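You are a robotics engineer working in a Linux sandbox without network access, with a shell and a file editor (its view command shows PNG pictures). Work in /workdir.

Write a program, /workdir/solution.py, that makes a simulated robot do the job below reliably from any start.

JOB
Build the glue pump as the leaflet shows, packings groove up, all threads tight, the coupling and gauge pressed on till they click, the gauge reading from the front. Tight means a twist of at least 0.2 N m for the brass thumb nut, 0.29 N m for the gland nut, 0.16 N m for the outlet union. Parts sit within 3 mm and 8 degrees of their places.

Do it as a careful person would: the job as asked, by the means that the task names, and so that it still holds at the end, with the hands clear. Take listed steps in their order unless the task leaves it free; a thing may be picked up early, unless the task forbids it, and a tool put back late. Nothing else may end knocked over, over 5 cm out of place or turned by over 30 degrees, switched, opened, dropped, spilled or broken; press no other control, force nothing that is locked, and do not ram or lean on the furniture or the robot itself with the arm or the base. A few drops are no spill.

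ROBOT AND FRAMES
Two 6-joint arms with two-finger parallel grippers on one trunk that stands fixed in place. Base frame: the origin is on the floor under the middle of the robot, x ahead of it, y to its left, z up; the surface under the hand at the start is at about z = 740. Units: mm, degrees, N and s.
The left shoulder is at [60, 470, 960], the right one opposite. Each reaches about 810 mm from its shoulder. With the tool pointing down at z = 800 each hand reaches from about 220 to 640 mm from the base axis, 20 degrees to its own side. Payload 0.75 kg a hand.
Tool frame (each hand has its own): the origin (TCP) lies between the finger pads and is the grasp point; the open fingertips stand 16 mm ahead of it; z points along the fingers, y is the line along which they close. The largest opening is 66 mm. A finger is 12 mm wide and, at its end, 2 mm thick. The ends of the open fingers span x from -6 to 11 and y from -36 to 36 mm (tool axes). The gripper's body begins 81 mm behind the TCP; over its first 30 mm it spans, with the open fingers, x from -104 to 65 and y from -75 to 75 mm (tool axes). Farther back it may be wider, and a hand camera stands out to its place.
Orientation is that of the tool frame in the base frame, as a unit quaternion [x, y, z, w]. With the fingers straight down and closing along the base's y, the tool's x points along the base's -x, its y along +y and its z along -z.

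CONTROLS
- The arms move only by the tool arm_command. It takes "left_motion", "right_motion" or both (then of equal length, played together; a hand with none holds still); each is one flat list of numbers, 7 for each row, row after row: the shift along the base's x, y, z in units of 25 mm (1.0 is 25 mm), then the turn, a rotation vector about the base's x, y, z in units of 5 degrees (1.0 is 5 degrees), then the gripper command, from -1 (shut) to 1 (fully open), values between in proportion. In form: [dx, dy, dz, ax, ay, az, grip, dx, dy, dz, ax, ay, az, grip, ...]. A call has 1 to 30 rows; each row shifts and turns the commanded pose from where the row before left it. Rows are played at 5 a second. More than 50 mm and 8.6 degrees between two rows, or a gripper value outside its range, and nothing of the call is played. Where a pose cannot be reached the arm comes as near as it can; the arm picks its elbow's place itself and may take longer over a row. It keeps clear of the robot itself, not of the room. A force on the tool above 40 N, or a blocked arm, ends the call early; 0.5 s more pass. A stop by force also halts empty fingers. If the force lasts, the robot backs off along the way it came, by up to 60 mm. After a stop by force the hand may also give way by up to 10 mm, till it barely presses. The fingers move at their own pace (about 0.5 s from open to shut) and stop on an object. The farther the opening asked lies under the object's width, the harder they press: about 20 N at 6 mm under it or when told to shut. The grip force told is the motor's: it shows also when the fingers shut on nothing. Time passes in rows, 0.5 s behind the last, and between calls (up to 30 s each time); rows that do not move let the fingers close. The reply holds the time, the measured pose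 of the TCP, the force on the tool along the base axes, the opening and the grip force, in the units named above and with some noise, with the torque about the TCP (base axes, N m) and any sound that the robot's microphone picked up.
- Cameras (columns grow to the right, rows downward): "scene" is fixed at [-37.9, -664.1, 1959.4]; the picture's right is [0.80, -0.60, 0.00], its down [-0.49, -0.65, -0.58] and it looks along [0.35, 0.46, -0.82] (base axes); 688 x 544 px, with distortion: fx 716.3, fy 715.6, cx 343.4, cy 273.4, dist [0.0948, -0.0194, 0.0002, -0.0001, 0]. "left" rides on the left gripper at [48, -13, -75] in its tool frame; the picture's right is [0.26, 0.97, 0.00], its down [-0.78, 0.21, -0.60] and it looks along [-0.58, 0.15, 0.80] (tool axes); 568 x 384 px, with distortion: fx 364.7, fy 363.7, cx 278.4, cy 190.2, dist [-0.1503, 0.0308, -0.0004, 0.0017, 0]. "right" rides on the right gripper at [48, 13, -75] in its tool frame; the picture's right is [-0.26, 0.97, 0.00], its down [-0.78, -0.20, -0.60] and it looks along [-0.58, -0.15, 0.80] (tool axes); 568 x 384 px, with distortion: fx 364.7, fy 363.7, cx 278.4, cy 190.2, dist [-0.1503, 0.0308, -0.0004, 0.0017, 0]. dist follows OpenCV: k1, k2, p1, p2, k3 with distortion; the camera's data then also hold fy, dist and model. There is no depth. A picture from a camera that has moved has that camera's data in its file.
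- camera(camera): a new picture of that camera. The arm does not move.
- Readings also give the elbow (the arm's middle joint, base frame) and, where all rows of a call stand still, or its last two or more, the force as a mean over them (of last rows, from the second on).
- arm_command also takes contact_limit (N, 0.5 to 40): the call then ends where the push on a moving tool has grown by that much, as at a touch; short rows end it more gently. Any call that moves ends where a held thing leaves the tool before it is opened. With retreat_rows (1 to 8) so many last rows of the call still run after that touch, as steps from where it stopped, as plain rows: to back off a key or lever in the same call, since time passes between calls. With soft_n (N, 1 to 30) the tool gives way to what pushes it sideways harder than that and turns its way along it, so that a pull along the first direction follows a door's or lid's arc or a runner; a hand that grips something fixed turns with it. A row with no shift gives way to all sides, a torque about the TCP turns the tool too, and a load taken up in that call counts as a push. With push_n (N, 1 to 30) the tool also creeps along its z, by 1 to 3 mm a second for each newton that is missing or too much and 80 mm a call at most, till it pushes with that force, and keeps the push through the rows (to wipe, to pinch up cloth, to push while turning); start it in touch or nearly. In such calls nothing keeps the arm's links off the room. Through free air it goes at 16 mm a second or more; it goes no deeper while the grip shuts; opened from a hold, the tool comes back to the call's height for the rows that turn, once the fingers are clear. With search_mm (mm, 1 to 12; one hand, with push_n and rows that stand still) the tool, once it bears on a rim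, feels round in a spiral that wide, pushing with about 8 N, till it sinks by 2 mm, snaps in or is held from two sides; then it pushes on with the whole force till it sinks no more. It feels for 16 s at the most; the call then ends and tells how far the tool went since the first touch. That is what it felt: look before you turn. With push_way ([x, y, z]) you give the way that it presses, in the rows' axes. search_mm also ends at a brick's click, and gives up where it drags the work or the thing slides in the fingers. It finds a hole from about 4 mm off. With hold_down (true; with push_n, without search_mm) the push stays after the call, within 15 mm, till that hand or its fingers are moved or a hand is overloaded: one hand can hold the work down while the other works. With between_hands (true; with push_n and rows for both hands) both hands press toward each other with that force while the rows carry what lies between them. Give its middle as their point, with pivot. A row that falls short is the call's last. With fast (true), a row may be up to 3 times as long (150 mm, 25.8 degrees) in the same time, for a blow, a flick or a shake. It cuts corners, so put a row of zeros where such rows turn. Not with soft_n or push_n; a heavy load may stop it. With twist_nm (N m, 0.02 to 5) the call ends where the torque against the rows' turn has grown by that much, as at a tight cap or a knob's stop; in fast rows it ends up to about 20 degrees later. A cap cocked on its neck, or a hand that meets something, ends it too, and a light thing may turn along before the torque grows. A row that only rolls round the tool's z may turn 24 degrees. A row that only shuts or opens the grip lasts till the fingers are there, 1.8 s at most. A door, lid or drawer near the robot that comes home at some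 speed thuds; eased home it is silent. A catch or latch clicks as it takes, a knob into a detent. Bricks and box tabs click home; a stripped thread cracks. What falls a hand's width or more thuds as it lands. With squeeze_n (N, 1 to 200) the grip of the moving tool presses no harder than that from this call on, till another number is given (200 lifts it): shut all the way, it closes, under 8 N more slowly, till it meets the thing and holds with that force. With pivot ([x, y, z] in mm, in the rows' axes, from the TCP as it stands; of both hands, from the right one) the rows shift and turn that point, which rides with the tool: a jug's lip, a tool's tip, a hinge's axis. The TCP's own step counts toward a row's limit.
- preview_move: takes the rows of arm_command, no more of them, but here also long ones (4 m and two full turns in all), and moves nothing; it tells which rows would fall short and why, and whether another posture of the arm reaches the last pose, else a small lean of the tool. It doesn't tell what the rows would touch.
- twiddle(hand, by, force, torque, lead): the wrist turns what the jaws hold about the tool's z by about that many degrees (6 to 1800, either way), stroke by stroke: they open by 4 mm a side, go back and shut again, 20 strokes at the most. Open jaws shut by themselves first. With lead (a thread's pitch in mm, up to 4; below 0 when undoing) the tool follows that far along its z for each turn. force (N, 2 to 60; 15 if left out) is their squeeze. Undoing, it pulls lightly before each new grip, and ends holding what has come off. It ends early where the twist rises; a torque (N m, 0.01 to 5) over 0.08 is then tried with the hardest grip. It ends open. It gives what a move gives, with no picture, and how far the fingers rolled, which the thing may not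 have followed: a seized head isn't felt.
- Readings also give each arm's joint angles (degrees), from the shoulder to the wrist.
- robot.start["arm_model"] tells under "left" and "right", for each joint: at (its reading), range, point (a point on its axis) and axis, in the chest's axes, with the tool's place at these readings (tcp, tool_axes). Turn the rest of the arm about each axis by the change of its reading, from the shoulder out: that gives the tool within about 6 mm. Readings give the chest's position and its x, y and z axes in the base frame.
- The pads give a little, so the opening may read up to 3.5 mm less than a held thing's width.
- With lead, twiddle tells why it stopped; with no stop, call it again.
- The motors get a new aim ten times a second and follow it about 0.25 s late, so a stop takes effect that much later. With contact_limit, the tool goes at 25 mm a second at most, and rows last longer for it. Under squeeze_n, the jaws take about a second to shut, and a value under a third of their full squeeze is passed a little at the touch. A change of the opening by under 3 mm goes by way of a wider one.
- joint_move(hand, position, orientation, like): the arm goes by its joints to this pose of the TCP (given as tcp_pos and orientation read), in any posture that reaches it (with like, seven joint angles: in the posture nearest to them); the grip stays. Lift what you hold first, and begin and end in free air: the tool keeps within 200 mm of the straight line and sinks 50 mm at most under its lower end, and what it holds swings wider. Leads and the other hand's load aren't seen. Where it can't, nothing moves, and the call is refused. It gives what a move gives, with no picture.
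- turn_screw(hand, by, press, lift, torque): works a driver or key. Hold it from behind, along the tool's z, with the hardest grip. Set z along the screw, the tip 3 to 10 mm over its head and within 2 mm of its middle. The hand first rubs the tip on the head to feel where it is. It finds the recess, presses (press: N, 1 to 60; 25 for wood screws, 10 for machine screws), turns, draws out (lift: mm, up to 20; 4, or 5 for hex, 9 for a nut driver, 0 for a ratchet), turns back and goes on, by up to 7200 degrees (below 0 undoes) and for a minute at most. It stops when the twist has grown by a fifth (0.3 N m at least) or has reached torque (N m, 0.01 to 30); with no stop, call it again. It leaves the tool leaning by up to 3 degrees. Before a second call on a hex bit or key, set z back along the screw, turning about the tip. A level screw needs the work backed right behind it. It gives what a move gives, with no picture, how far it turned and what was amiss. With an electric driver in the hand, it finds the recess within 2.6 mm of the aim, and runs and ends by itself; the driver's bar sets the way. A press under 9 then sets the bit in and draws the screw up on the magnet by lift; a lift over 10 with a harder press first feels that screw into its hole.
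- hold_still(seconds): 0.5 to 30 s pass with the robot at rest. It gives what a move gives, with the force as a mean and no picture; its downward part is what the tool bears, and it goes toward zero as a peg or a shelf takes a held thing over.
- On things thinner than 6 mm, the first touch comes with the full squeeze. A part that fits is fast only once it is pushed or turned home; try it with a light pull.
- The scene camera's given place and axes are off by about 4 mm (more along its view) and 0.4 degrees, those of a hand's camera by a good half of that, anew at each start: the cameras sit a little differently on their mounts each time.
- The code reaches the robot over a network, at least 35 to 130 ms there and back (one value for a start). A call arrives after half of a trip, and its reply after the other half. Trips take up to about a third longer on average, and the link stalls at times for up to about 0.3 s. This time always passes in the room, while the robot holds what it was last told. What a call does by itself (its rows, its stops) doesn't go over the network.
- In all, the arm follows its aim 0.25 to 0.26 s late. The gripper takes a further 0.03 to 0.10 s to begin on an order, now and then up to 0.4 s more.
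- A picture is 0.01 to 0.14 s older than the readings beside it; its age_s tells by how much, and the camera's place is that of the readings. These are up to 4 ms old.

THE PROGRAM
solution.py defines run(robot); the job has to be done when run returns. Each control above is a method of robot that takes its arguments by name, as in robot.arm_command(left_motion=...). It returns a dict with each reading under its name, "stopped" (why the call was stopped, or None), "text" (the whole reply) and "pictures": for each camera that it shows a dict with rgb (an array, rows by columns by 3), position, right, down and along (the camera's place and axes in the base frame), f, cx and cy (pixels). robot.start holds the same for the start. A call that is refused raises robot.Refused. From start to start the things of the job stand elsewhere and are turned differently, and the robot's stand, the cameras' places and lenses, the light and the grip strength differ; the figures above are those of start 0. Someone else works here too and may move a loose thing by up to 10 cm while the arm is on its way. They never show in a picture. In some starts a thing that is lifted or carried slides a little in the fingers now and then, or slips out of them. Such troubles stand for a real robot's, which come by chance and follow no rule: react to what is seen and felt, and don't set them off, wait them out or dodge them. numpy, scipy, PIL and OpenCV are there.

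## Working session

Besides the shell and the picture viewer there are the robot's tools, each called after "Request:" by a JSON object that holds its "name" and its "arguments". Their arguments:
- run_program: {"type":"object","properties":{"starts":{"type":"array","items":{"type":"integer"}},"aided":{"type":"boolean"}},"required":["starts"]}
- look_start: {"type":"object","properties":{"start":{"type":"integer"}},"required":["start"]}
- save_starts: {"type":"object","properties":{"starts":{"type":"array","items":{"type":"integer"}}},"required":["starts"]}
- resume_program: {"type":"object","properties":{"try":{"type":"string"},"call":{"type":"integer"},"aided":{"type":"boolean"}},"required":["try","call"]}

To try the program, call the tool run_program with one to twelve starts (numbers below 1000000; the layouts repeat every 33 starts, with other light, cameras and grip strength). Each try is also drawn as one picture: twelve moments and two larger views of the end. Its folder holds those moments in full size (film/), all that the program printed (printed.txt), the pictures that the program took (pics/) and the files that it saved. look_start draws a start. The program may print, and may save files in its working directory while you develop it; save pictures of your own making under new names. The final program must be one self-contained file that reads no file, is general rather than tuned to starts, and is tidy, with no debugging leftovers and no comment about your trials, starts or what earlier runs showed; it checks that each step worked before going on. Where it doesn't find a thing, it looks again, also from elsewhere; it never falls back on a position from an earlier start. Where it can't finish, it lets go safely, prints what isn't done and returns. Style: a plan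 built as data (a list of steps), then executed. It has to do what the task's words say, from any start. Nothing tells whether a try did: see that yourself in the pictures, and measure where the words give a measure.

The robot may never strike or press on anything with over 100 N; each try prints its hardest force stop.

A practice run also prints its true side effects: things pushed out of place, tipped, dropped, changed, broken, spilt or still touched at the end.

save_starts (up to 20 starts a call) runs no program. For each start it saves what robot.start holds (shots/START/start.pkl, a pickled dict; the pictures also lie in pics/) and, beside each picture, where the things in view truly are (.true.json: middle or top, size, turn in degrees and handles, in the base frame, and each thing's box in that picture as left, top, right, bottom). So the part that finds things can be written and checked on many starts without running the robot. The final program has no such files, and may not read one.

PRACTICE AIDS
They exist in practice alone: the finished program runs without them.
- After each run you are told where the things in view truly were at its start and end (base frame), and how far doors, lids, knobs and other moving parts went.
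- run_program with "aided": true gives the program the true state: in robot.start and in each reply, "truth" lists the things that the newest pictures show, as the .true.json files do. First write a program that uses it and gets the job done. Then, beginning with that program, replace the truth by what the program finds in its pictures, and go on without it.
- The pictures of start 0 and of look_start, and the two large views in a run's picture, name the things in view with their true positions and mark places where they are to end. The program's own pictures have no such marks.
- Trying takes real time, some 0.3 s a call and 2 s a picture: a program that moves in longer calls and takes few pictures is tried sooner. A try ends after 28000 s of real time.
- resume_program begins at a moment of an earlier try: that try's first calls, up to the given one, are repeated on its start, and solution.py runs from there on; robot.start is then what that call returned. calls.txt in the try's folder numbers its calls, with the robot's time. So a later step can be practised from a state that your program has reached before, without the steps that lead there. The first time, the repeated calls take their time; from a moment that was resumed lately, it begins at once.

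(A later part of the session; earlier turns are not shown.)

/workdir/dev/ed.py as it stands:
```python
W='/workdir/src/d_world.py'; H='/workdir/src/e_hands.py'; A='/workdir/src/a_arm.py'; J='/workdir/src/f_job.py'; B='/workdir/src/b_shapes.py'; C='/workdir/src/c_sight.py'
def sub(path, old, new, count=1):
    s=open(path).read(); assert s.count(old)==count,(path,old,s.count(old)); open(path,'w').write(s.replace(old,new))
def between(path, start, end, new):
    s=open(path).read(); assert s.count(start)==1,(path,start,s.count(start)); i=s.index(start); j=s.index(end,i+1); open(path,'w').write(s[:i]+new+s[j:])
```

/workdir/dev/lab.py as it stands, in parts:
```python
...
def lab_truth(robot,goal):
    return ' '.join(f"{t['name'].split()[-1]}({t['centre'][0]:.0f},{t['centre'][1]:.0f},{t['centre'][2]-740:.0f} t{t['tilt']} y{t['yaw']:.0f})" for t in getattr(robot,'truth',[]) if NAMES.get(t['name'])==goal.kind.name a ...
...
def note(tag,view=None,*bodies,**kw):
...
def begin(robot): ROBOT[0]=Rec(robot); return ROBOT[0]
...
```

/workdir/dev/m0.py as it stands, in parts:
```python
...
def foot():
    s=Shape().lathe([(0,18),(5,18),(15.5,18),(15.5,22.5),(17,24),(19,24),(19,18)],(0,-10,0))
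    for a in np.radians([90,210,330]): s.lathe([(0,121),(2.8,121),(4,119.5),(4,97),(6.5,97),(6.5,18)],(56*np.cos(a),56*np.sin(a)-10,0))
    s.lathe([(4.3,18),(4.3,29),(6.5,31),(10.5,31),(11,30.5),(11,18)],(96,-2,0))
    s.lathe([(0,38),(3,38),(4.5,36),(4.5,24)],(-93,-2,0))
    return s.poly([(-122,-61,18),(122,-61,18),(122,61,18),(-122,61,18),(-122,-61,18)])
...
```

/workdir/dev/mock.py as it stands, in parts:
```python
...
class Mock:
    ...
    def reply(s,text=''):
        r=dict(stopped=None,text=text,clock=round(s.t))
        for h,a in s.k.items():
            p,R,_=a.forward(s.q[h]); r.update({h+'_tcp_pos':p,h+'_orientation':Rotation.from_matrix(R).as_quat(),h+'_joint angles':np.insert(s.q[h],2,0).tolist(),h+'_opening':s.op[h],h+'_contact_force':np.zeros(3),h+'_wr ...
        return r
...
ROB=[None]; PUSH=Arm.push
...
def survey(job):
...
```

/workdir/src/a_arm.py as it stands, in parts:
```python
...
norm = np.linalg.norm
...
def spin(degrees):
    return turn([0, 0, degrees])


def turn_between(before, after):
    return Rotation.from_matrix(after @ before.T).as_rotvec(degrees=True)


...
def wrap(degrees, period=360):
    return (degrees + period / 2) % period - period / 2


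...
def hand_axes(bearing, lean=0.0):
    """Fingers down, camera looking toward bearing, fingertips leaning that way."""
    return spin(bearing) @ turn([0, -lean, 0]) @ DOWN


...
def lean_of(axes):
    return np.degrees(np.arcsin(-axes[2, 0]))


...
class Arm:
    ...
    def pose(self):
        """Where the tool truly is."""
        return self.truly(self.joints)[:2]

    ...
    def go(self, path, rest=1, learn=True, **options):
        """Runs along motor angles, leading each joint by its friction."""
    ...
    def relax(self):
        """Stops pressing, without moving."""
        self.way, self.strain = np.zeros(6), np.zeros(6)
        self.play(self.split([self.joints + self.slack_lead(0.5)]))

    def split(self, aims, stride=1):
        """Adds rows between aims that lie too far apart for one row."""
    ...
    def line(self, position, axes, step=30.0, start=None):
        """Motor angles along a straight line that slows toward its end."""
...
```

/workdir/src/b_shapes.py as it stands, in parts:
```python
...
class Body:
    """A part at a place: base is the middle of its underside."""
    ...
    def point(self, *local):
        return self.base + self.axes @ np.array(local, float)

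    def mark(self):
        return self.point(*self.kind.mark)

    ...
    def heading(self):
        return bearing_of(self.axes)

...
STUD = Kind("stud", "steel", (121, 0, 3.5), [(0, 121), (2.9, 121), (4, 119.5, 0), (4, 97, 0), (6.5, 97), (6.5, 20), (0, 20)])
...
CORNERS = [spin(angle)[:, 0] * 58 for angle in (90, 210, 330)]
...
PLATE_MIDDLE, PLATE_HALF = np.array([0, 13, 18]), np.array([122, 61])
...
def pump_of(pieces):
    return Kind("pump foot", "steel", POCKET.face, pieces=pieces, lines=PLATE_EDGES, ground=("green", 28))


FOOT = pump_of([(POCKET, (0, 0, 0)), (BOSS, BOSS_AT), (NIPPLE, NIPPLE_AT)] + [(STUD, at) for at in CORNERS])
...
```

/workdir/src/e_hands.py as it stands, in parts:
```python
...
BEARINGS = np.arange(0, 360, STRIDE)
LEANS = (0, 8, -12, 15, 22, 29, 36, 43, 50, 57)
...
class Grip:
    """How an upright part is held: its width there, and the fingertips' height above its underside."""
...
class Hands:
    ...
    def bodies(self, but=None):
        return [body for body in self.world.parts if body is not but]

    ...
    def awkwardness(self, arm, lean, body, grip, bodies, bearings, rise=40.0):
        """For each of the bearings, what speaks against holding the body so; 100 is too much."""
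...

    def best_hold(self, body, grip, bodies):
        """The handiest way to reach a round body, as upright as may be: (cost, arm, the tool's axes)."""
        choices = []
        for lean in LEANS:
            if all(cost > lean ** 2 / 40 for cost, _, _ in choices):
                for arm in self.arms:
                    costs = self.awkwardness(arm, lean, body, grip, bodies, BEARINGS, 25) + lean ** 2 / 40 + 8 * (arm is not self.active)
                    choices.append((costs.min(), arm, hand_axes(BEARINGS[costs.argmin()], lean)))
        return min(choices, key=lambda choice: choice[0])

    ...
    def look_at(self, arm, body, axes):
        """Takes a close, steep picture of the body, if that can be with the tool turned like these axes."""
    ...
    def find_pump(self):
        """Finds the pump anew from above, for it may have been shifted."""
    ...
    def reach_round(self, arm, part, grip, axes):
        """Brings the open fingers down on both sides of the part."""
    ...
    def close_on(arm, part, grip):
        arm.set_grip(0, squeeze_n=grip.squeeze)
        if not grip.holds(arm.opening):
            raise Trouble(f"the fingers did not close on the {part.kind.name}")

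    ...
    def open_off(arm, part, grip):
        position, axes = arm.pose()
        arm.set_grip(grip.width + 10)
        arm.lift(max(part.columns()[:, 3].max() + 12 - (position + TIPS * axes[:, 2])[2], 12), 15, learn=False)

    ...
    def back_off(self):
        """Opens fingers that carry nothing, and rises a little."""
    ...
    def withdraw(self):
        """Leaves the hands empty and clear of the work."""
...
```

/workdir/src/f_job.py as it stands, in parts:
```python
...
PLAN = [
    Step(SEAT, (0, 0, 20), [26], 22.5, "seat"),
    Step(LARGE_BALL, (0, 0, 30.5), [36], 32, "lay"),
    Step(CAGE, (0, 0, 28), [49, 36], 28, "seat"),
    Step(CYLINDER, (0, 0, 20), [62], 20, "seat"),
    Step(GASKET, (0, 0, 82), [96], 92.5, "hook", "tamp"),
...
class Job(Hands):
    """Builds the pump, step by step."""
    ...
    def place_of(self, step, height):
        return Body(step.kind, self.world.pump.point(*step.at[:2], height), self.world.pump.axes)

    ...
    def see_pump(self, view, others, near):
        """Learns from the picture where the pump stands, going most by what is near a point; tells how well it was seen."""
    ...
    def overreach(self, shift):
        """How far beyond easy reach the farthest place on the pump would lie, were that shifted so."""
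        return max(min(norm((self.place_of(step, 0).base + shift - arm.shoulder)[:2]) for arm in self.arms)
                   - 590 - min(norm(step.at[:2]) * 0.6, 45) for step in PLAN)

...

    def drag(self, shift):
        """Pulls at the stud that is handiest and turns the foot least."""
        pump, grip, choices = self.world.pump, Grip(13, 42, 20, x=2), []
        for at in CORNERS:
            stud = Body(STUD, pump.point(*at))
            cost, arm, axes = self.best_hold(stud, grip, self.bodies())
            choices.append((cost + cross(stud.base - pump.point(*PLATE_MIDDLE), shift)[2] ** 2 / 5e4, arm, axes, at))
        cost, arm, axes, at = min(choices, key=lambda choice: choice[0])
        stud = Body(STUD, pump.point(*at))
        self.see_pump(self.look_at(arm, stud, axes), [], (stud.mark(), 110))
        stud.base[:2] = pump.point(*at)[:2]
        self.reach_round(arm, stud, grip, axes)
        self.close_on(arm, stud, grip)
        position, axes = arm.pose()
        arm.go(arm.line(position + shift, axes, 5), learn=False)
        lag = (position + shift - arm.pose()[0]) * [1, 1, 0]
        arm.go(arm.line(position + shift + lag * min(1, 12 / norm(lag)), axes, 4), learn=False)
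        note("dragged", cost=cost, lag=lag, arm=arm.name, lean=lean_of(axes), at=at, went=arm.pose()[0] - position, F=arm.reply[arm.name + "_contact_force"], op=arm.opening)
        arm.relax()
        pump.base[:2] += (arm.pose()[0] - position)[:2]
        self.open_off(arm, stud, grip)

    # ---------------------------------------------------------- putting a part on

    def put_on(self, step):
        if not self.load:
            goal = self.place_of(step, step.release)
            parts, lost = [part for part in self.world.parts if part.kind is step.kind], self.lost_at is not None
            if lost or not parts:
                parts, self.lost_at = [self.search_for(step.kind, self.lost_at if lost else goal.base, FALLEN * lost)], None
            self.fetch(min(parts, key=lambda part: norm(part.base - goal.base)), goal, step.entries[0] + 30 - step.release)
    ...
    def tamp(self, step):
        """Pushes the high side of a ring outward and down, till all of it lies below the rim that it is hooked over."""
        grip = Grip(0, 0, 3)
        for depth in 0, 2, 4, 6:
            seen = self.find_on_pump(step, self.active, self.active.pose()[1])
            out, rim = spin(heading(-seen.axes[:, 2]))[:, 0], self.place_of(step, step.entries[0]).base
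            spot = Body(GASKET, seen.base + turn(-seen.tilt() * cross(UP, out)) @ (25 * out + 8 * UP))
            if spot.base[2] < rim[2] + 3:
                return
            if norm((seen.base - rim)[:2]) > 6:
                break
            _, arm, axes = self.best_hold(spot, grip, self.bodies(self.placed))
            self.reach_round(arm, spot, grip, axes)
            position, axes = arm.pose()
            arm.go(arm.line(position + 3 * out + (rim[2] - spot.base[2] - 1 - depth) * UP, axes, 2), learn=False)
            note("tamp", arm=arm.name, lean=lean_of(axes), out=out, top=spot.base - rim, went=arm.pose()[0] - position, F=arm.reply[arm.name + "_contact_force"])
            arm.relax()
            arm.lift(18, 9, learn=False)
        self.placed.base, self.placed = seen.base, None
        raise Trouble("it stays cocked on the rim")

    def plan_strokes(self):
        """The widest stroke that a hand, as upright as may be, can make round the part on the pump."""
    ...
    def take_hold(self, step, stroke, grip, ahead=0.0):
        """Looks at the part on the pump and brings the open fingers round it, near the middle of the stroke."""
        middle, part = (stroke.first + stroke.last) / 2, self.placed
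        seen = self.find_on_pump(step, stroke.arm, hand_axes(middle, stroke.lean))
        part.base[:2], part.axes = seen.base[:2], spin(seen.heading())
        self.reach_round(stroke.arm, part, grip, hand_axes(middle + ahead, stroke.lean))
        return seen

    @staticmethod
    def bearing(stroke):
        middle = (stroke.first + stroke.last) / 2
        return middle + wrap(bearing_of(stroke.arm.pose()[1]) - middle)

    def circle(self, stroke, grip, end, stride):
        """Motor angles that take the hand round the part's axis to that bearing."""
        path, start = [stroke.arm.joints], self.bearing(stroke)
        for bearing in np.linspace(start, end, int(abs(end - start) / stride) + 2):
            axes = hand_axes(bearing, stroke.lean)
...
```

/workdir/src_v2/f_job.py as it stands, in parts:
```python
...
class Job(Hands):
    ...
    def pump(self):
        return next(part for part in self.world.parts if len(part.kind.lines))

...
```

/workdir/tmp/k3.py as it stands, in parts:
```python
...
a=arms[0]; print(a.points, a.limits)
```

View /workdir/shots/10/pics/000_scene.png

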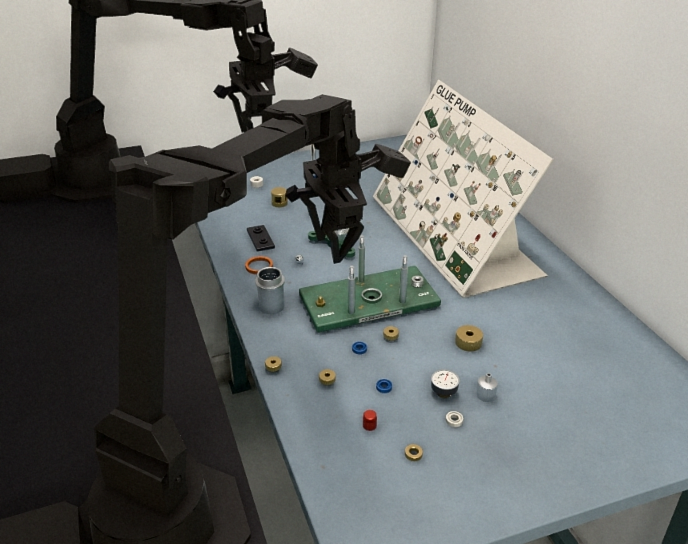

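```bash
cd /workdir; cat src/b_shapes.py; cat tmp/k3.py; cat dev/stub.py; cat dev/lab.py
```

```text
from a_arm import *
from functools import lru_cache
from scipy.spatial import ConvexHull


# ------------------------------------------------------------------ the parts

class Kind:
    """A sort of part: turned outlines of (radius, height), listed outward over the top and on round.

    A corner with a third entry is too faint to look for. face: the height and the radii of the round top face.
    """

    def __init__(self, name, colour=None, face=None, profile=(), ball=0.0, pieces=(), lines=(), ground=None, period=0):
        self.name, self.colour, self.face, self.ball = name, colour, face, ball
        self.pieces, self.period = pieces, period
        self.ground = ground or face and ("table", face[2] + 8)
        if ball:
            profile = [(0.97 * ball * np.sin(a), ball * (1 + 0.97 * np.cos(a)), 0) for a in np.linspace(0, np.pi, 9)]
        self.cones, self.rings = np.zeros((0, 6)), np.zeros((0, 6))
        self.lines = np.array(lines, float).reshape(-1, 6)
        if len(profile):
            corners = np.array([corner[:2] for corner in profile], float)
            following = np.roll(corners, -1, 0)
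            out = (following - corners)[:, ::-1] * [-1, 1] / norm(following - corners, axis=1)[:, None]
            out += np.roll(out, 1, 0)
            sharp = [len(corner) == 2 and corner[0] > 0 for corner in profile]
            self.cones = np.c_[0 * corners, corners, following][corners[:, 0] + following[:, 0] > 0.01]
            self.rings = np.c_[0 * corners, corners, out / norm(out, axis=1)[:, None]][sharp]
        for piece, (x, y, z) in pieces:
            self.cones = np.vstack([self.cones, piece.cones + [x, y, 0, z, 0, z]])
            self.rings = np.vstack([self.rings, piece.rings + [x, y, 0, z, 0, 0]])
            self.lines = np.vstack([self.lines, piece.lines + [x, y, z] * 2])
        self.height = self.cones[:, 3].max()
        self.radius = (norm(self.cones[:, :2], axis=1) + self.cones[:, [2, 4]].max(1)).max()
        self.mark = np.array([0, 0, face[0] if face else self.height])

    def rests(self, steepest=180):
        """The ways in which it can lie on a table: (tilt, height of the middle of its underside)."""
        if self.ball or self.pieces or self is GASKET:
            return [(0, 0.0)]
        radii, heights = (np.linspace(self.cones[:, k], self.cones[:, k + 2], 21)[1::2] for k in (2, 3))
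        centre = np.array([0, np.average(heights, weights=radii ** 2 * (self.cones[:, 3] - self.cones[:, 5]))])
        corners = np.vstack([self.cones[:, 2:4], self.cones[:, 2:4] * [-1, 1]])
        hull, rests = ConvexHull(corners), []
        for ends, (out, up, offset) in zip(corners[hull.simplices], hull.equations):
            along = (ends - centre) @ [up, -out] / (-offset - up * centre[1])
            if out > -1e-6 and min(along) < -0.15 and max(along) > 0.15:
                rests.append((round(np.degrees(np.arccos(-up))), -offset))
        return sorted(rest for rest in rests if rest[0] <= steepest)

    @lru_cache(None)
    def columns(self):
        """Upright cylinders (x, y, radius, top) that together hold it."""
        tops = {}
        for x, y, r, z in self.cones[:, :4]:
            tops[x, y, r] = max(z, tops.get((x, y, r), 0))
        if self.ground and self.ground[0] == "green":
            tops.update({(x, y, 27): PLATE for x in np.linspace(-100, 100, 7) for y in (-27, 11, 49)})
        if self is CASTING:
            tops.update({(0.65 * x, 0.65 * y, 10): 19 for x, y, _ in CORNERS})
        return np.array([(x, y, r, z) for (x, y, r), z in tops.items()
                         if not any(key[:2] == (x, y) and key[2] > r and top >= z for key, top in tops.items())])

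    def blocks(self, starts, ways):
        """Which of these rays, in the part's own frame, hit it."""
        cx, cy, r0, z0, r1, z1 = self.cones.T
        (x, y, z), (dx, dy, dz) = starts.T[:, :, None], ways.T[:, :, None]
        x, y, flat = x - cx, y - cy, z0 == z1
        slope = (r1 - r0) / np.where(flat, 1, z1 - z0)
        r, dr = r0 + slope * (z - z0), slope * dz
        a, b, c = dx * dx + dy * dy - dr * dr + 1e-12, x * dx + y * dy - r * dr, x * x + y * y - r * r
        root = np.sqrt(np.maximum(b * b - a * c, 0))
        t = (z0 - z) / (dz + 1e-12)
        r = np.hypot(x + t * dx, y + t * dy)
        hit = flat & (t > 0) & ((r - r0) * (r - r1) <= 0)
        for t in (-b - root) / a, (-b + root) / a:
            hit |= ~flat & (root > 0) & (t > 0) & ((z + t * dz - z0) * (z + t * dz - z1) <= 0)
        return hit.any(1)

    def outline(self, eye, step):
        """Points and tangents of the edges that show from eye, in the part's own frame."""
        edges = []
        for x, y, r, z, out, up in self.rings:
            count = max(10, int(2 * np.pi * r / step))
            angles = (np.arange(count) + 0.5) * 2 * np.pi / count
            radial = np.c_[np.cos(angles), np.sin(angles), 0 * angles]
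            edges.append(np.c_[radial * r + [x, y, z], cross(UP, radial), radial * out + up * UP])
        lines = [(line[:3], line[3:], UP) for line in self.lines]
        for x, y, r, top, r1, bottom in self.cones:
            away = eye[:2] - [x, y]
            if r == r1 and top - bottom > 4 and norm(away) > 1.3 * r:
                for side in -1, 1:
                    radial = spin(heading(away) + side * np.degrees(np.arccos(r / norm(away))))[:, 0]
                    lines.append((radial * r + [x, y, bottom], radial * r + [x, y, top], radial))
        for start, end, out in lines:
            count = max(1, int(norm(end - start) / step / 2))
            points = start + (np.arange(count)[:, None] + 0.5) / count * (end - start)
            edges.append(np.c_[points, np.tile(np.r_[(end - start) / norm(end - start), out], (count, 1))])
        if self.ball:
            # A polished ball shows its rim and, more clearly, the mirrored horizon.
            toward = (eye - self.ball * UP) / norm(eye - self.ball * UP)
            angles = np.linspace(0, 2 * np.pi, max(20, int(5 * self.ball / step)), endpoint=False)
            level = np.c_[np.cos(angles), np.sin(angles), 0 * angles]
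            for out in toward + level, cross(toward, level[::2]):
                out /= norm(out, axis=1)[:, None]
                along = np.roll(out, 1, 0) - np.roll(out, -1, 0)
                edges.append(np.c_[self.ball * (UP + out), along / norm(along, axis=1)[:, None], out])
        points, tangents, out = np.split(np.vstack(edges), 3, axis=1)
        shows = ~self.blocks(points + 0.12 * out, eye - points)
        return points[shows], tangents[shows]


class Body:
    """A part at a place: base is the middle of its underside."""

    def __init__(self, kind, base, axes=np.eye(3)):
        self.kind, self.base, self.axes = kind, np.array(base, float), axes
        self.support = self.shown = self.evidence = 0.0
        self.unrest = 0  # the largest tilt that a knock or a fall may have given it

    def point(self, *local):
        return self.base + self.axes @ np.array(local, float)

    def mark(self):
        return self.point(*self.kind.mark)

    def middle(self):
        return self.point(0, 0, self.kind.height / 2)

    def heading(self):
        return bearing_of(self.axes)

    def tilt(self):
        return np.degrees(np.arccos(np.clip(self.axes[2, 2], -1, 1)))

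    def turned(self, vector, pivot):
        return Body(self.kind, pivot + turn(vector) @ (self.base - pivot), turn(vector) @ self.axes)

    def swivelled(self, most):
        """The body, and if it is not round, the same turned about its axis by up to so many degrees."""
        return [self.turned(by * self.axes[:, 2], self.base) for by in (range(-most, most + 1, 6) if self.kind.pieces else [0])]

    def blocks(self, points, eye):
        return self.kind.blocks((points - self.base) @ self.axes, (eye - points) @ self.axes)

    def columns(self):
        """Upright cylinders (x, y, radius, top) that together hold it."""
        kind, (upright, aside) = self.kind, (abs(self.axes[2, 2]), norm(self.axes[:2, 2]))
        if self.tilt() > 25:
            top = self.middle()[2] + upright * kind.height / 2 + aside * kind.radius
            return np.array([[*self.middle()[:2], np.hypot(aside * kind.height / 2, kind.radius), top]])
        columns = kind.columns()
        return np.insert(self.base + columns[:, [0, 1, 3]] @ self.axes.T, 2, columns[:, 2], axis=1)


def resting(kind, rest, bearing, spot):
    """The part lying in one of its ways, its middle over a spot of the ground, its top toward bearing."""
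    axes = spin(bearing) @ turn([0, rest[0], 0])
    return Body(kind, spot + rest[1] * UP - axes[:, 2] * [1, 1, 0] * kind.height / 2, axes)


def polygon(corners):
    return [(*a, *b) for a, b in zip(corners, corners[1:] + corners[:1])]


PACKING = [(6.4, 0), (6.4, 8), (8.4, 8), (9.7, 5, 0), (11.1, 8), (13, 8), (13, 0)]
SEAT = Kind("valve seat", "white", (16, 8.8, 15), [(5.8, 0), (5.8, 13), (8.8, 16), (15, 16), (15, 0)])
LARGE_BALL = Kind("large ball", "bright", (13, 0, 6.8), ball=9.5)
SMALL_BALL = Kind("small ball", "bright", (9.6, 0, 5), ball=7)
CAGE = Kind("ball cage", "brass", (34, 0, 17.6), [(0, 34), (17.2, 34), (18.5, 32.7), (18.5, 0), (15.4, 0), (15.4, 31, 0), (0, 31)])
CYLINDER = Kind("cylinder", "steel", (76, 19.4, 22),
                [(19.4, 0, 0), (19.4, 76), (22, 76), (22, 62.3), (27, 62.3), (27, 59, 0), (23.6, 59, 0), (23.6, 0)])
GASKET = Kind("gasket", "orange", (8, 22.6, 27.4), [(22.6, 0), (22.6, 8), (27.4, 8), (27.4, 0)])
PISTON = Kind("piston", "white", (16, 0, 19), [(0, 101), (4, 101), (6, 98), (6, 16), (19, 16), (19, 0), (0, 0)])
NUT = Kind("thumb nut", "brass", (15, 4.3, 13.2),
           [(4.3, 0), (4.3, 15), (13.2, 15), (13.5, 5.5), (8.5, 5), (8.5, 0)])
RING = Kind("support ring", "brass", (8, 6.6, 13), [(6.3, 0), (6.3, 7), (7.5, 8), (13, 8), (13, 0)])
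BLUE = Kind("blue packing", "blue", (8, 6.4, 13), PACKING)
WHITE = Kind("white packing", "white", (8, 6.4, 13), PACKING)
GLAND = Kind("gland nut", "brass", (22, 6.7, 22.7), [(6.7, 16, 0), (6.7, 22), (22.8, 22), (22.8, 0), (18.5, 0), (18.5, 16, 0)])
COUPLING = Kind("coupling", "red", (24.5, 0, 10), [(0, 24.5), (10, 24.5), (10, 21.3), (7.5, 21.3, 0), (7.5, 17.4, 0), (11, 17.4),
                                                   (11, 0), (6.5, 0), (6.5, 11, 0), (0, 11)])
UNION = Kind("outlet union", "steel", (29, 0, 15), [(0, 45), (4, 45), (4, 31), (15, 29), (15, 0), (11.5, 0), (11.5, 25, 0), (0, 25)])
GAUGE = Kind("gauge", "white", (30, 20, 22.3), [(0, 30), (20, 30), (22.3, 29.5), (22.3, 27.5, 0), (22, 27.4, 0), (22, 14.3), (19.5, 12.3),
                                                (11.5, 12.3), (11.5, 0), (5.5, 0), (4.3, 1.5), (4.3, 12, 0), (0, 12)], period=360)
BOX = Kind("stuffing box", "steel", (43, 14, 18), [(13.7, 14, 0), (13.7, 41.5), (15, 43), (18, 43), (18, 17, 0), (28.1, 17), (28.1, 0)])
EAR = Kind("ear", "green", (17.2, 4.9, 11.2), [(4.9, 6, 0), (4.9, 17.2), (11.2, 17.2), (11.2, 6)])
POCKET = Kind("pocket", "steel", (26, 15.5, 19), [(5.8, 20), (15.5, 20.1, 0), (15.5, 26), (19, 26), (19, 20)])
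STUD = Kind("stud", "steel", (121, 0, 3.5), [(0, 121), (2.9, 121), (4, 119.5, 0), (4, 97, 0), (6.5, 97), (6.5, 20), (0, 20)])
BOSS = Kind("outlet boss", "steel", (34, 4.3, 11), [(4.3, 20, 0), (4.3, 32), (6.5, 34), (11, 34), (11, 20)])
NIPPLE = Kind("gauge nipple", "brass", (38, 0, 2.6), [(0, 38), (2.6, 38), (4, 36, 0), (4, 27.5), (7.7, 27.4, 0), (7.7, 20, 0), (0, 20)],
              lines=polygon([spin(angle) @ [9, 0, 27.5] for angle in range(30, 360, 60)]))
NEEDLE = 225
CORNERS = [spin(angle)[:, 0] * 58 for angle in (90, 210, 330)]
BOSS_AT, NIPPLE_AT, PLATE = (97.2, 10, 0), (-96.8, 10, 0), 20
CASTING = Kind("top casting", "steel", BOX.face, pieces=[(BOX, (0, 0, 0))] + [(EAR, at) for at in CORNERS], ground=("table", 48), period=120,
               lines=[np.array([(30, side, 15), (48, side, 15)]) @ spin(heading(at)).T for at in CORNERS for side in (-7.7, 7.7)])
PLATE_MIDDLE, PLATE_HALF = np.array([0, 13, 18]), np.array([122, 61])
PLATE_EDGES = polygon([PLATE_MIDDLE + [*PLATE_HALF * corner, 0] for corner in ((-1, -1), (1, -1), (1, 1), (-1, 1))])


def pump_of(pieces):
    return Kind("pump foot", "steel", POCKET.face, pieces=pieces, lines=PLATE_EDGES, ground=("green", 28))


FOOT = pump_of([(POCKET, (0, 0, 0)), (BOSS, BOSS_AT), (NIPPLE, NIPPLE_AT)] + [(STUD, at) for at in CORNERS])
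LOOSE = {SEAT: 1, LARGE_BALL: 1, CAGE: 1, CYLINDER: 1, GASKET: 1, PISTON: 1, CASTING: 1, NUT: 3, RING: 1,
         BLUE: 2, WHITE: 1, GLAND: 1, COUPLING: 1, SMALL_BALL: 1, UNION: 1, GAUGE: 1}
import sys,glob,pickle,json; sys.path[:0]=['/workdir/dev','/workdir/src']
import lab; from f_job import *
class R: pass
rows=[]
for s in range(33):
    r=R(); r.start=pickle.load(open(f'shots/{s}/start.pkl','rb')); arms=[Arm(r,n,[]) for n in('left','right')]
    T={}
    for f in glob.glob(f'shots/{s}/pics/*.true.json'):
        j=json.load(open(f))
        for t in (j if isinstance(j,list) else j['things']): T[t['name'],tuple(np.round(t['centre']))]=t
    foot=[t for t in T.values() if t['name']=='pump foot'][0]
    ax=spin(foot['yaw']); b=Body(FOOT,np.r_[foot['centre'][:2],740]-13.3*ax[:,1],ax)
    pts=[(0,0,0),*CORNERS,BOSS_AT,NIPPLE_AT]
    d=np.array([[norm((b.point(*p)-a.shoulder)[:2]) for p in pts] for a in arms])
    near=[]
    for t in T.values():
        if t is foot: continue
        l=(np.array(t['centre'])-b.base)@ax; g=np.maximum(abs(l[:2]-[0,11])-[122,60],0)
        if norm(g)<75: near.append((t['name'].split()[-1][:5],int(norm(g))))
    rows.append((d.min(0)[0],s,b.base[:2].round(),round(foot['yaw']),d.min(0).round(),d.argmin(0),sorted(near,key=lambda n:n[1])[:4]))
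for r in sorted(rows,key=lambda r:-r[0]): print(*r[1:])
a=arms[0]; print(a.points, a.limits)
import sys; sys.path[:0]=['/workdir/dev','/workdir/src']
import lab
def run(robot): lab.run_all(robot)
"""development harness: notes, overlays, checkpoints"""
import sys,pickle,time,builtins,os; sys.path[:0]=['/workdir/dev','/workdir/src']
import numpy as np,cv2
np.set_printoptions(suppress=True,precision=1,linewidth=200,floatmode='fixed')
LOG=[]; N=[0]
class Rec:
    def __init__(s,robot): s._r=robot; s.start=robot.start; s.Refused=robot.Refused; s.n=0; s.last=None; s.log=[]
    def __getattr__(s,n):
        if n.startswith('__'): raise AttributeError(n)
        f=getattr(s._r,n)
        def g(**kw):
            r=f(**kw); s.n+=1; s.last=r
            if 'truth' in r: s.truth=r['truth']
            t=r['text']; extra=[l for l in t.split('\n') if not any(l.startswith(k) for k in('clock','left_','right_','chest'))]
            with open('replies.txt','a') as o: o.write(f"{s.n} {n} {({k:v for k,v in kw.items() if 'motion' not in k})} t={r.get('clock')} {' | '.join(extra) if n!='camera' else ''}\n")
            return r
        return g
ROBOT=[None]
def fmt(v): return f'{v:.2f}' if isinstance(v,(float,np.floating)) else str(v)
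def lab_truth(robot,goal):
    return ' '.join(f"{t['name'].split()[-1]}({t['centre'][0]:.0f},{t['centre'][1]:.0f},{t['centre'][2]-740:.0f} t{t['tilt']} y{t['yaw']:.0f})" for t in getattr(robot,'truth',[]) if NAMES.get(t['name'])==goal.kind.name and np.linalg.norm(np.array(t['centre'][:2])-goal.base[:2])<25)
NAMES={'pump foot':'pump foot','ceramic valve seat':'valve seat','large steel ball':'large ball','brass ball cage':'ball cage','pump cylinder':'cylinder','orange gasket':'gasket','pump piston':'piston','top casting':'top casting','support ring':'support ring','blue packing':'blue packing','white packing':'white packing','small steel ball':'small ball','brass thumb nut':'thumb nut','gland nut':'gland nut','red rod coupling':'coupling','outlet union':'outlet union','pressure gauge':'gauge'}
builtins.lab_truth=lab_truth
def lab_where(job,at):
    a=job.active; return dict(d=a.rates(job.load.held.base)[0]-at,F=np.array(a.reply[a.name+'_contact_force']),op=a.opening)
builtins.lab_where=lab_where
builtins.lab_fits=lambda fits,step:' '.join(f"{f.support:.2f}@{f.base[2]-740-step.at[2]:.0f}" for f in fits)
def note(tag,view=None,*bodies,**kw):
    if 'state' in kw:
        job=kw['state']; k=len(job.world.pump.kind.pieces)-6
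        with open(f'cp_{k}.pkl','wb') as f: P(f).dump((ROBOT[0].n,job))
        kw=dict(step=k,clock=job.active.reply['clock'] if job.active else 0)
    s=f"{ROBOT[0].n if ROBOT[0] else ''} {tag} "+' '.join(f'[{b.kind.name} {b.base} s{b.support:.2f} v{b.shown:.2f}]' for b in bodies)+' '+' '.join(f'{k}={fmt(v)}' for k,v in kw.items())
    if view is not None:
        N[0]+=1; s+=f' #{N[0]}'; sc=1.5; W=np.array([567,383]); im=cv2.resize(np.ascontiguousarray(view.rgb[::-1,::-1,::-1]),None,fx=sc,fy=sc,interpolation=cv2.INTER_CUBIC)
        for b in bodies:
            for p in view.edges(b,[o for o in bodies if o is not b],5)[1]: cv2.circle(im,tuple(((W-p+.5)*sc*16-8).astype(int).tolist()),12,(255,0,255),-1,cv2.LINE_AA,4)
        os.makedirs('ov',exist_ok=True); cv2.putText(im,f'{N[0]} {tag}',(5,20),0,.7,(0,255,255),2); cv2.imwrite(f'ov/{N[0]:03d}.jpg',im)
        r=view.arm.robot; view.arm.robot=None
        pickle.dump((tag,view,[(b.kind.name,b.base,b.axes) for b in bodies]),open(f'ov/{N[0]:03d}.pkl','wb')); view.arm.robot=r
    with open('notes.txt','a') as o: o.write(s+'\n')
builtins.note=note
import b_shapes
KINDS={k.name:k for k in vars(b_shapes).values() if isinstance(k,b_shapes.Kind)}
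class P(pickle.Pickler):
    def persistent_id(s,o):
        if isinstance(o,Rec): return 'robot'
        if isinstance(o,b_shapes.Kind) and KINDS.get(o.name) is o: return o.name
        if isinstance(o,np.ndarray) and o.shape[:2]==(384,568): return 'none'
class U(pickle.Unpickler):
    def persistent_load(s,i): return ROBOT[0] if i=='robot' else None if i=='none' else KINDS[i]
def save(name,state):
    with open(f'cp_{name}.pkl','wb') as f: P(f).dump((ROBOT[0].n,state))
    note('checkpoint '+str(name))
def restore(path):
    n,state=U(open(path,'rb')).load()
    if ROBOT[0]: ROBOT[0].n=n
    return state
def begin(robot): ROBOT[0]=Rec(robot); return ROBOT[0]
import a_arm
_follow=a_arm.Arm.go
def follow(self,path,*a,**kw):
    q0=self.joints.copy(); a0=self.aim.copy(); r=_follow(self,path,*a,**kw)
    with open('follow.txt','a') as o: o.write(f"{ROBOT[0].n if ROBOT[0] else 0} {self.name[0]} n{len(path)} "+' '.join(k+'='+','.join(f'{x:.2f}' for x in v) for k,v in dict(want=path[-1]-q0,daim=self.aim-a0,got=self.joints-q0,lead=self.aim-self.joints,sag=self.sag,fr=self.friction,q=self.joints).items())+'\n')
    return r
a_arm.Arm.go=follow
def run_all(robot,plan=None):
    import f_job,traceback
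    job=f_job.Job(begin(robot)); left=list(plan or f_job.PLAN); job.survey(); job.draw_nearer()
    while left:
        try: job.carry_out(left[0]); del left[0]; note("DONE",state=job)
        except Exception as e:
            print('IMPASSE',left[0].kind.name,repr(e)); note('IMPASSE',why=e)
            if not isinstance(e,(f_job.Trouble,f_job.Impasse)): traceback.print_exc(file=sys.stdout)
            left=left[max(1,len(left)-3):]; job.withdraw(); job.placed=job.lost_at=None
    job.withdraw(); print('end')
```

```bash
cd /workdir; python3 tmp/k3.py | head -14; cat > tmp/k5.py <<'E'
import sys; sys.path[:0]=['/workdir/dev','/workdir/src']
import mock; from mock import *
builtins.note=lambda tag,*a,**k:L.append(k) if tag=='strokes' else None
L=[]
def costs(job,arms):
    W=job.world; out=[]; job.arms=arms; job.active=arms[0]
    for i in (0,6,7,8,9,14,16,17,18):
        step=PLAN[i]; W.pump.kind=pump_of([*FOOT.pieces]+[(s.kind,s.at) for s in PLAN[:i]]); goal=job.place_of(step,step.release)
        if step.kind is NUT and min(norm((goal.base-a.shoulder)[:2]) for a in arms)<600: continue
        c=min((job.awkwardness(arm,lean,goal,GRIPS[step.kind],W.parts,np.arange(0,360,10.),step.entries[0]+30-step.release).min()+lean**2/40+max(lean-30,0)**2/3,lean) for lean in LEANS for arm in arms)
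        s='%s %.0f/%d'%(step.kind.name.split()[-1][:4],*c)
        if step.fasten=='tighten':
            job.placed=goal
            try: job.plan_strokes()
            except Trouble: pass
            k=L[-1]; s+=' S%.0f/%d/%d'%(k['cost'],k['lean'],k['first']-k['last'])
        out.append(s)
    return ' | '.join(out)
for n in map(int,sys.argv[1:]):
    M=ROB[0]=Mock(n); M.layout=n; job=M.job=Job(M); job.survey(); W=job.world; W.parts=[W.pump]; arms=list(job.arms)
    mid=W.pump.point(*PLATE_MIDDLE); ax=W.pump.axes; print(n,'mid',mid,'yaw',W.pump.heading())
    for arm in arms:
        way=(arm.shoulder-mid)*[1,1,0]; way/=norm(way)
        if norm((arm.shoulder-mid)[:2])>700: continue
        for L_,t in (44,-25),(44,0),(44,25),(80,0):
            W.pump.axes=spin(t)@ax; W.pump.base=mid+L_*way-W.pump.axes@PLATE_MIDDLE
            print(n,arm.name,L_,t,'over %.0f'%job.overreach(0),costs(job,arms),flush=True)
E
cd tmp/m; (OMP_NUM_THREADS=1 timeout 550 python3 ../k5.py 5 16 > a.txt 2>&1 &) ; OMP_NUM_THREADS=1 timeout 550 python3 ../k5.py 10 14 > b.txt 2>&1; sleep 5; cat a.txt b.txt
```

```text
5 [551.0  11.0] -87 [672.0 713.0 616.0 633.0 636.0 613.0] [0 0 0 1 1 0] [('ball', 49), ('nut', 51), ('gaske', 56), ('packi', 59)]
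14 [539.0  -0.0] -85 [671.0 710.0 614.0 617.0 622.0 608.0] [1 0 0 1 1 0] [('pisto', 70)]
10 [504.0 -43.0] -1 [616.0 637.0 560.0 633.0 694.0 559.0] [1 0 1 1 1 1] [('nut', 47), ('cylin', 55), ('packi', 60)]
16 [501.0 -41.0] 88 [615.0 577.0 602.0 661.0 600.0 542.0] [1 1 1 0 0 1] [('nut', 35), ('ball', 41), ('packi', 44)]
31 [469.0  14.0] -90 [612.0 652.0 556.0 576.0 570.0 552.0] [0 0 0 1 1 0] [('nut', 51), ('packi', 65), ('nut', 69), ('ring', 74)]
28 [455.0  15.0] -86 [602.0 639.0 545.0 569.0 566.0 535.0] [0 0 0 1 1 0] [('nut', 52), ('nut', 53), ('packi', 55), ('cylin', 60)]
0 [433.0  -0.0] 23 [600.0 545.0 542.0 632.0 624.0 522.0] [1 0 1 1 0 1] [('ball', 51)]
24 [499.0 100.0] -87 [574.0 617.0 519.0 590.0 651.0 521.0] [0 0 0 0 0 0] []
30 [452.0  62.0] 18 [566.0 514.0 573.0 614.0 606.0 521.0] [0 0 0 0 0 0] [('pisto', 70)]
11 [471.0  87.0] -75 [562.0 595.0 504.0 592.0 644.0 489.0] [0 0 0 0 1 0] [('nut', 55)]
15 [432.0  51.0] -99 [560.0 606.0 506.0 572.0 560.0 513.0] [0 0 0 0 1 0] [('ball', 46), ('cage', 57), ('packi', 62), ('seat', 65)]
3 [431.0  55.0] -73 [557.0 583.0 499.0 590.0 597.0 476.0] [0 0 0 1 1 0] [('nut', 57), ('nut', 63), ('gaske', 71)]
6 [456.0  79.0] 158 [556.0 581.0 593.0 499.0 473.0 650.0] [0 0 0 0 0 0] [('ring', 51)]
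29 [419.0  64.0] 20 [542.0 488.0 554.0 588.0 576.0 505.0] [0 0 0 0 0 0] [('nut', 50), ('packi', 56)]
5 mid [564.0  12.0 758.0] yaw -86.99999999999999
5 left 44 -25 over 55 seat 128/15 | cast 30/29 | nut 70/36 S257/43/30 | nut 21/22 S80/29/80 | nut 27/29 S79/29/70 | ball 14/22 | unio 14/22 S92/29/60 | gaug 36/29
5 left 44 0 over 45 seat 155/15 | cast 32/29 | nut 80/36 S244/50/30 | nut 24/29 S90/29/70 | nut 28/29 S81/29/70 | ball 27/29 | unio 30/29 S141/36/50 | gaug 10/-12
5 left 44 25 over 43 seat 182/15 | cast 35/29 | nut 39/29 S132/36/50 | nut 28/29 S94/36/70 | nut 31/29 S85/36/70 | ball 83/36 | unio 111/36 S290/57/30 | gaug 5/8
5 left 80 0 over 9 seat 79/15 | cast 18/22 | nut 36/29 S152/29/40 | nut 18/22 S88/36/80 | nut 16/22 S59/22/90 | ball 25/29 | unio 26/29 S139/36/50 | gaug 4/0
5 right 44 -25 over 58 seat 512/50 | cast 48/29 | nut 70/36 S178/43/40 | nut 22/29 S75/29/70 | nut 42/29 S101/36/70 | ball 8/-12 | unio 7/-12 S76/22/60 | gaug 75/36
5 right 44 0 over 63 seat 213/15 | cast 43/29 | nut 139/36 S518/50/30 | nut 19/22 S68/29/90 | nut 39/29 S98/36/70 | ball 15/22 | unio 17/22 S116/29/40 | gaug 23/22
5 right 44 25 over 68 seat 193/15 | cast 41/29 | nut 93/36 S179/43/40 | nut 22/29 S73/29/80 | nut 14/22 S69/22/80 | nut 36/29 S96/36/70 | ball 49/29 | unio 67/36 S209/36/30 | gaug 12/22
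5 right 80 0 over 27 seat 92/15 | cast 23/29 | nut 55/29 S200/43/30 | nut 19/22 S69/29/80 | nut 22/29 S74/29/90 | ball 7/-12 | unio 7/-12 S80/0/70 | gaug 19/22
16 mid [488.0 -41.0 758.0] yaw 88.0
16 left 44 -25 over 25 seat 105/15 | cast 25/29 | nut 31/29 S115/29/40 | nut 23/29 S80/29/80 | ball 12/22 | unio 12/22 S78/22/60 | gaug 1/0
16 left 44 0 over 30 seat 122/15 | cast 27/29 | nut 15/22 S71/22/90 | nut 21/22 S72/29/70 | nut 25/29 S82/36/80 | ball 3/8 | unio 3/8 S48/22/100 | gaug 2/8
16 left 44 25 over 33 seat 129/15 | cast 29/29 | nut 24/29 S107/29/50 | nut 26/29 S80/29/80 | ball 2/8 | unio 2/8 S44/22/110 | gaug 6/15
16 left 80 0 over 5 seat 79/15 | cast 19/22 | nut 16/22 S74/29/80 | nut 17/22 S61/22/100 | ball 0/0 | unio 0/0 S44/22/110 | gaug 2/8
16 right 44 -25 over 2 seat 60/-12 | cast 12/22 | nut 22/29 S108/22/60 | nut 10/15 S53/15/110 | ball 30/29 | unio 29/29 S110/36/50 | gaug 0/0
16 right 44 0 over 3 seat 64/15 | cast 13/22 | nut 24/29 S108/43/60 | nut 12/15 S56/22/110 | ball 13/22 | unio 13/22 S65/22/80 | gaug 0/0
16 right 44 25 over -4 seat 67/15 | cast 13/22 | nut 25/29 S83/36/80 | nut 13/22 S57/22/110 | ball 9/15 | unio 8/15 S52/22/90 | gaug 2/8
16 right 80 0 over -32 seat 46/8 | cast 6/15 | nut 4/8 S35/0/180 | ball 14/22 | unio 13/22 S67/22/80 | gaug 0/0
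10 mid [504.0 -30.0 758.0] yaw -1.0
10 left 44 -25 over 27 seat 108/15 | cast 26/29 | nut 17/22 S68/29/90 | nut 15/22 S75/22/70 | nut 24/29 S81/29/80 | ball 205/36 | unio 333/50 S1017/0/180 | gaug 2/8
10 left 44 0 over 59 seat 136/15 | cast 27/29 | nut 25/29 S110/29/50 | nut 24/29 S83/29/80 | ball 572/57 | unio 557/57 S1017/0/180 | gaug 6/15
10 left 44 25 over 35 seat 144/15 | cast 29/29 | nut 63/29 S180/43/40 | nut 26/29 S87/29/80 | ball 96/36 | unio 92/36 S269/43/30 | gaug 6/8
10 left 80 0 over 26 seat 99/15 | cast 21/22 | nut 26/29 S108/29/50 | nut 18/22 S63/22/80 | ball 177/36 | unio 172/36 S1017/0/180 | gaug 2/8
10 right 44 -25 over -1 seat 62/8 | cast 13/22 | nut 23/29 S100/36/60 | nut 11/15 S54/15/110 | ball 108/36 | unio 127/-12 S630/57/30 | gaug 10/-12
10 right 44 0 over 16 seat 62/8 | cast 13/22 | nut 24/22 S85/36/80 | nut 12/15 S56/22/110 | ball 617/57 | unio 1000/0 S1017/0/180 | gaug 1/0
10 right 44 25 over 37 seat 55/-12 | cast 13/22 | nut 25/22 S114/15/80 | nut 13/22 S58/22/110 | ball 225/43 | unio 218/43 S445/57/30 | gaug 1/0
10 right 80 0 over -20 seat 45/8 | cast 6/15 | nut 4/8 S35/0/180 | ball 279/43 | unio 190/-12 S1017/0/180 | gaug 1/0
14 mid [552.0   1.0 758.0] yaw -85.0
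14 left 44 -25 over 52 seat 162/-12 | cast 29/29 | nut 68/36 S210/43/30 | nut 21/22 S79/29/80 | nut 27/29 S78/29/70 | ball 13/22 | unio 13/22 S85/29/60 | gaug 30/29
14 left 44 0 over 42 seat 151/15 | cast 31/29 | nut 73/36 S194/36/30 | nut 20/22 S79/29/90 | nut 28/29 S79/29/70 | ball 23/29 | unio 25/29 S137/29/40 | gaug 7/-12
14 left 44 25 over 42 seat 197/-12 | cast 35/29 | nut 35/29 S122/36/50 | nut 23/29 S85/29/70 | nut 31/29 S83/29/70 | ball 68/36 | unio 100/36 S254/43/30 | gaug 4/8
14 left 80 0 over 6 seat 76/15 | cast 18/22 | nut 34/29 S141/29/40 | nut 20/22 S77/29/80 | nut 16/22 S57/22/90 | ball 21/22 | unio 24/29 S127/29/40 | gaug 2/0
14 right 44 -25 over 41 seat 183/-12 | cast 34/29 | nut 47/29 S159/36/40 | nut 22/29 S72/29/90 | nut 30/29 S91/29/70 | ball 7/-12 | unio 7/-12 S69/22/70 | gaug 59/36
14 right 44 0 over 48 seat 139/15 | cast 31/29 | nut 84/36 S261/43/30 | nut 19/22 S69/29/80 | nut 28/29 S87/29/70 | ball 13/15 | unio 15/22 S109/29/50 | gaug 16/22
14 right 44 25 over 56 seat 164/-12 | cast 30/29 | nut 67/36 S171/43/40 | nut 18/22 S72/29/80 | nut 27/29 S86/29/70 | ball 35/29 | unio 58/29 S192/43/30 | gaug 13/22
14 right 80 0 over 12 seat 72/15 | cast 18/22 | nut 35/29 S169/22/30 | nut 15/22 S69/29/80 | nut 15/22 S65/22/90 | ball 7/-12 | unio 7/-12 S67/0/60 | gaug 15/22
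```

```bash
cd /workdir; python3 - <<'E'
import sys; sys.path.insert(0,'dev')
from ed import *
between(H,"    def best_hold(self","    @staticmethod\n    def best_leg",'''    def best_hold(self, grip, *places):
        """The handiest way to hold a round body at all these (body, bodies round it): (cost, arm, the tool's axes at the first)."""
        choices = []
        for lean in LEANS:
            if all(cost > lean ** 2 / 40 for cost, _, _ in choices):
                for arm in self.arms:
                    costs = sum(self.awkwardness(arm, lean, body, grip, bodies, body.heading() + BEARINGS, 25) for body, bodies in places)
                    choices.append((costs.min() + lean ** 2 / 40 + 8 * (arm is not self.active), arm,
                                    hand_axes(places[0][0].heading() + BEARINGS[costs.argmin()], lean)))
        return min(choices, key=lambda choice: choice[0])

''')
sub(J,"self.best_hold(spot, grip, self.bodies(self.placed))","self.best_hold(grip, (spot, self.bodies(self.placed)))")
between(J,"    def drag(self, shift):","    # ---------------------------------------------------------- putting a part on",'''    def drag(self, goal):
        """Takes a stud, the handiest that has far to go, to where it would be with the foot at goal."""
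        pump, grip, choices = self.world.pump, Grip(13, 42, 20, x=2), []
        for at in CORNERS:
            stud, end = (Body(STUD, foot.point(*at), foot.axes) for foot in (pump, goal))
            cost, arm, axes = self.best_hold(grip, (stud, self.bodies()), (end, [goal, *self.bodies(pump)]))
            choices.append((cost - 3 * norm(end.base - stud.base), arm, axes, at))
        cost, arm, axes, at = min(choices, key=lambda choice: choice[0])
        stud = Body(STUD, pump.point(*at))
        self.see_pump(self.look_at(arm, stud, axes), [], (stud.mark(), 110))
        stud.base[:2] = pump.point(*at)[:2]
        self.reach_round(arm, stud, grip, axes)
        self.close_on(arm, stud, grip)
        (position, axes), turning = arm.pose(), spin(wrap(goal.heading() - pump.heading()))
        end, axes = np.r_[goal.point(*at)[:2], stud.base[2]] + turning @ (position - stud.base), turning @ axes
        arm.go(arm.line(end, axes, 5), learn=False)
        lag = (end - arm.pose()[0]) * [1, 1, 0]
        note("drag1", lag=lag, F=arm.reply[arm.name + "_contact_force"], T=arm.reply[arm.name + "_wrist_torque"], rot=turn_between(arm.pose()[1], axes))
        arm.go(arm.line(end + lag * min(1, 12 / norm(lag)), axes, 4), learn=False)
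        note("dragged", cost=cost, lag=end - arm.pose()[0], arm=arm.name, lean=lean_of(axes), at=at, went=arm.pose()[0] - position, F=arm.reply[arm.name + "_contact_force"], op=arm.opening)
        arm.relax()
        pump.base, pump.axes = goal.base + (arm.pose()[0] - end) * [1, 1, 0], goal.axes
        self.open_off(arm, stud, grip)

''')
E
cat > solution.py <<'E'
import sys; sys.path[:0]=['/workdir/dev','/workdir/src']
import lab
from f_job import *
def run(robot):
    job=Job(lab.begin(robot)); job.survey(); pump=job.world.pump; note("DONE",state=job)
    mid=pump.point(*PLATE_MIDDLE); yaw=pump.heading()
    if abs(yaw+85)<5: sh,t=spin(137)[:,0]*85,0
    elif abs(yaw+1)<5: sh,t=spin(137)[:,0]*15,25
    elif abs(yaw-88)<5: sh,t=spin(225)[:,0]*30,-12
    else: sh,t=np.zeros(3),45
    ax=spin(yaw+t); goal=Body(FOOT,mid+sh-ax@PLATE_MIDDLE,ax)
    for i in range(3):
        try: job.drag(goal)
        except Trouble as e: print('T',e); job.back_off()
        job.find_pump()
        print(i,'miss',goal.point(*PLATE_MIDDLE)-pump.point(*PLATE_MIDDLE),wrap(goal.heading()-pump.heading()),lab_truth(job.robot,Body(FOOT,pump.point(*PLATE_MIDDLE))),pump.point(*PLATE_MIDDLE),pump.heading())
    job.withdraw()
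E
```

```text
(no output)
```

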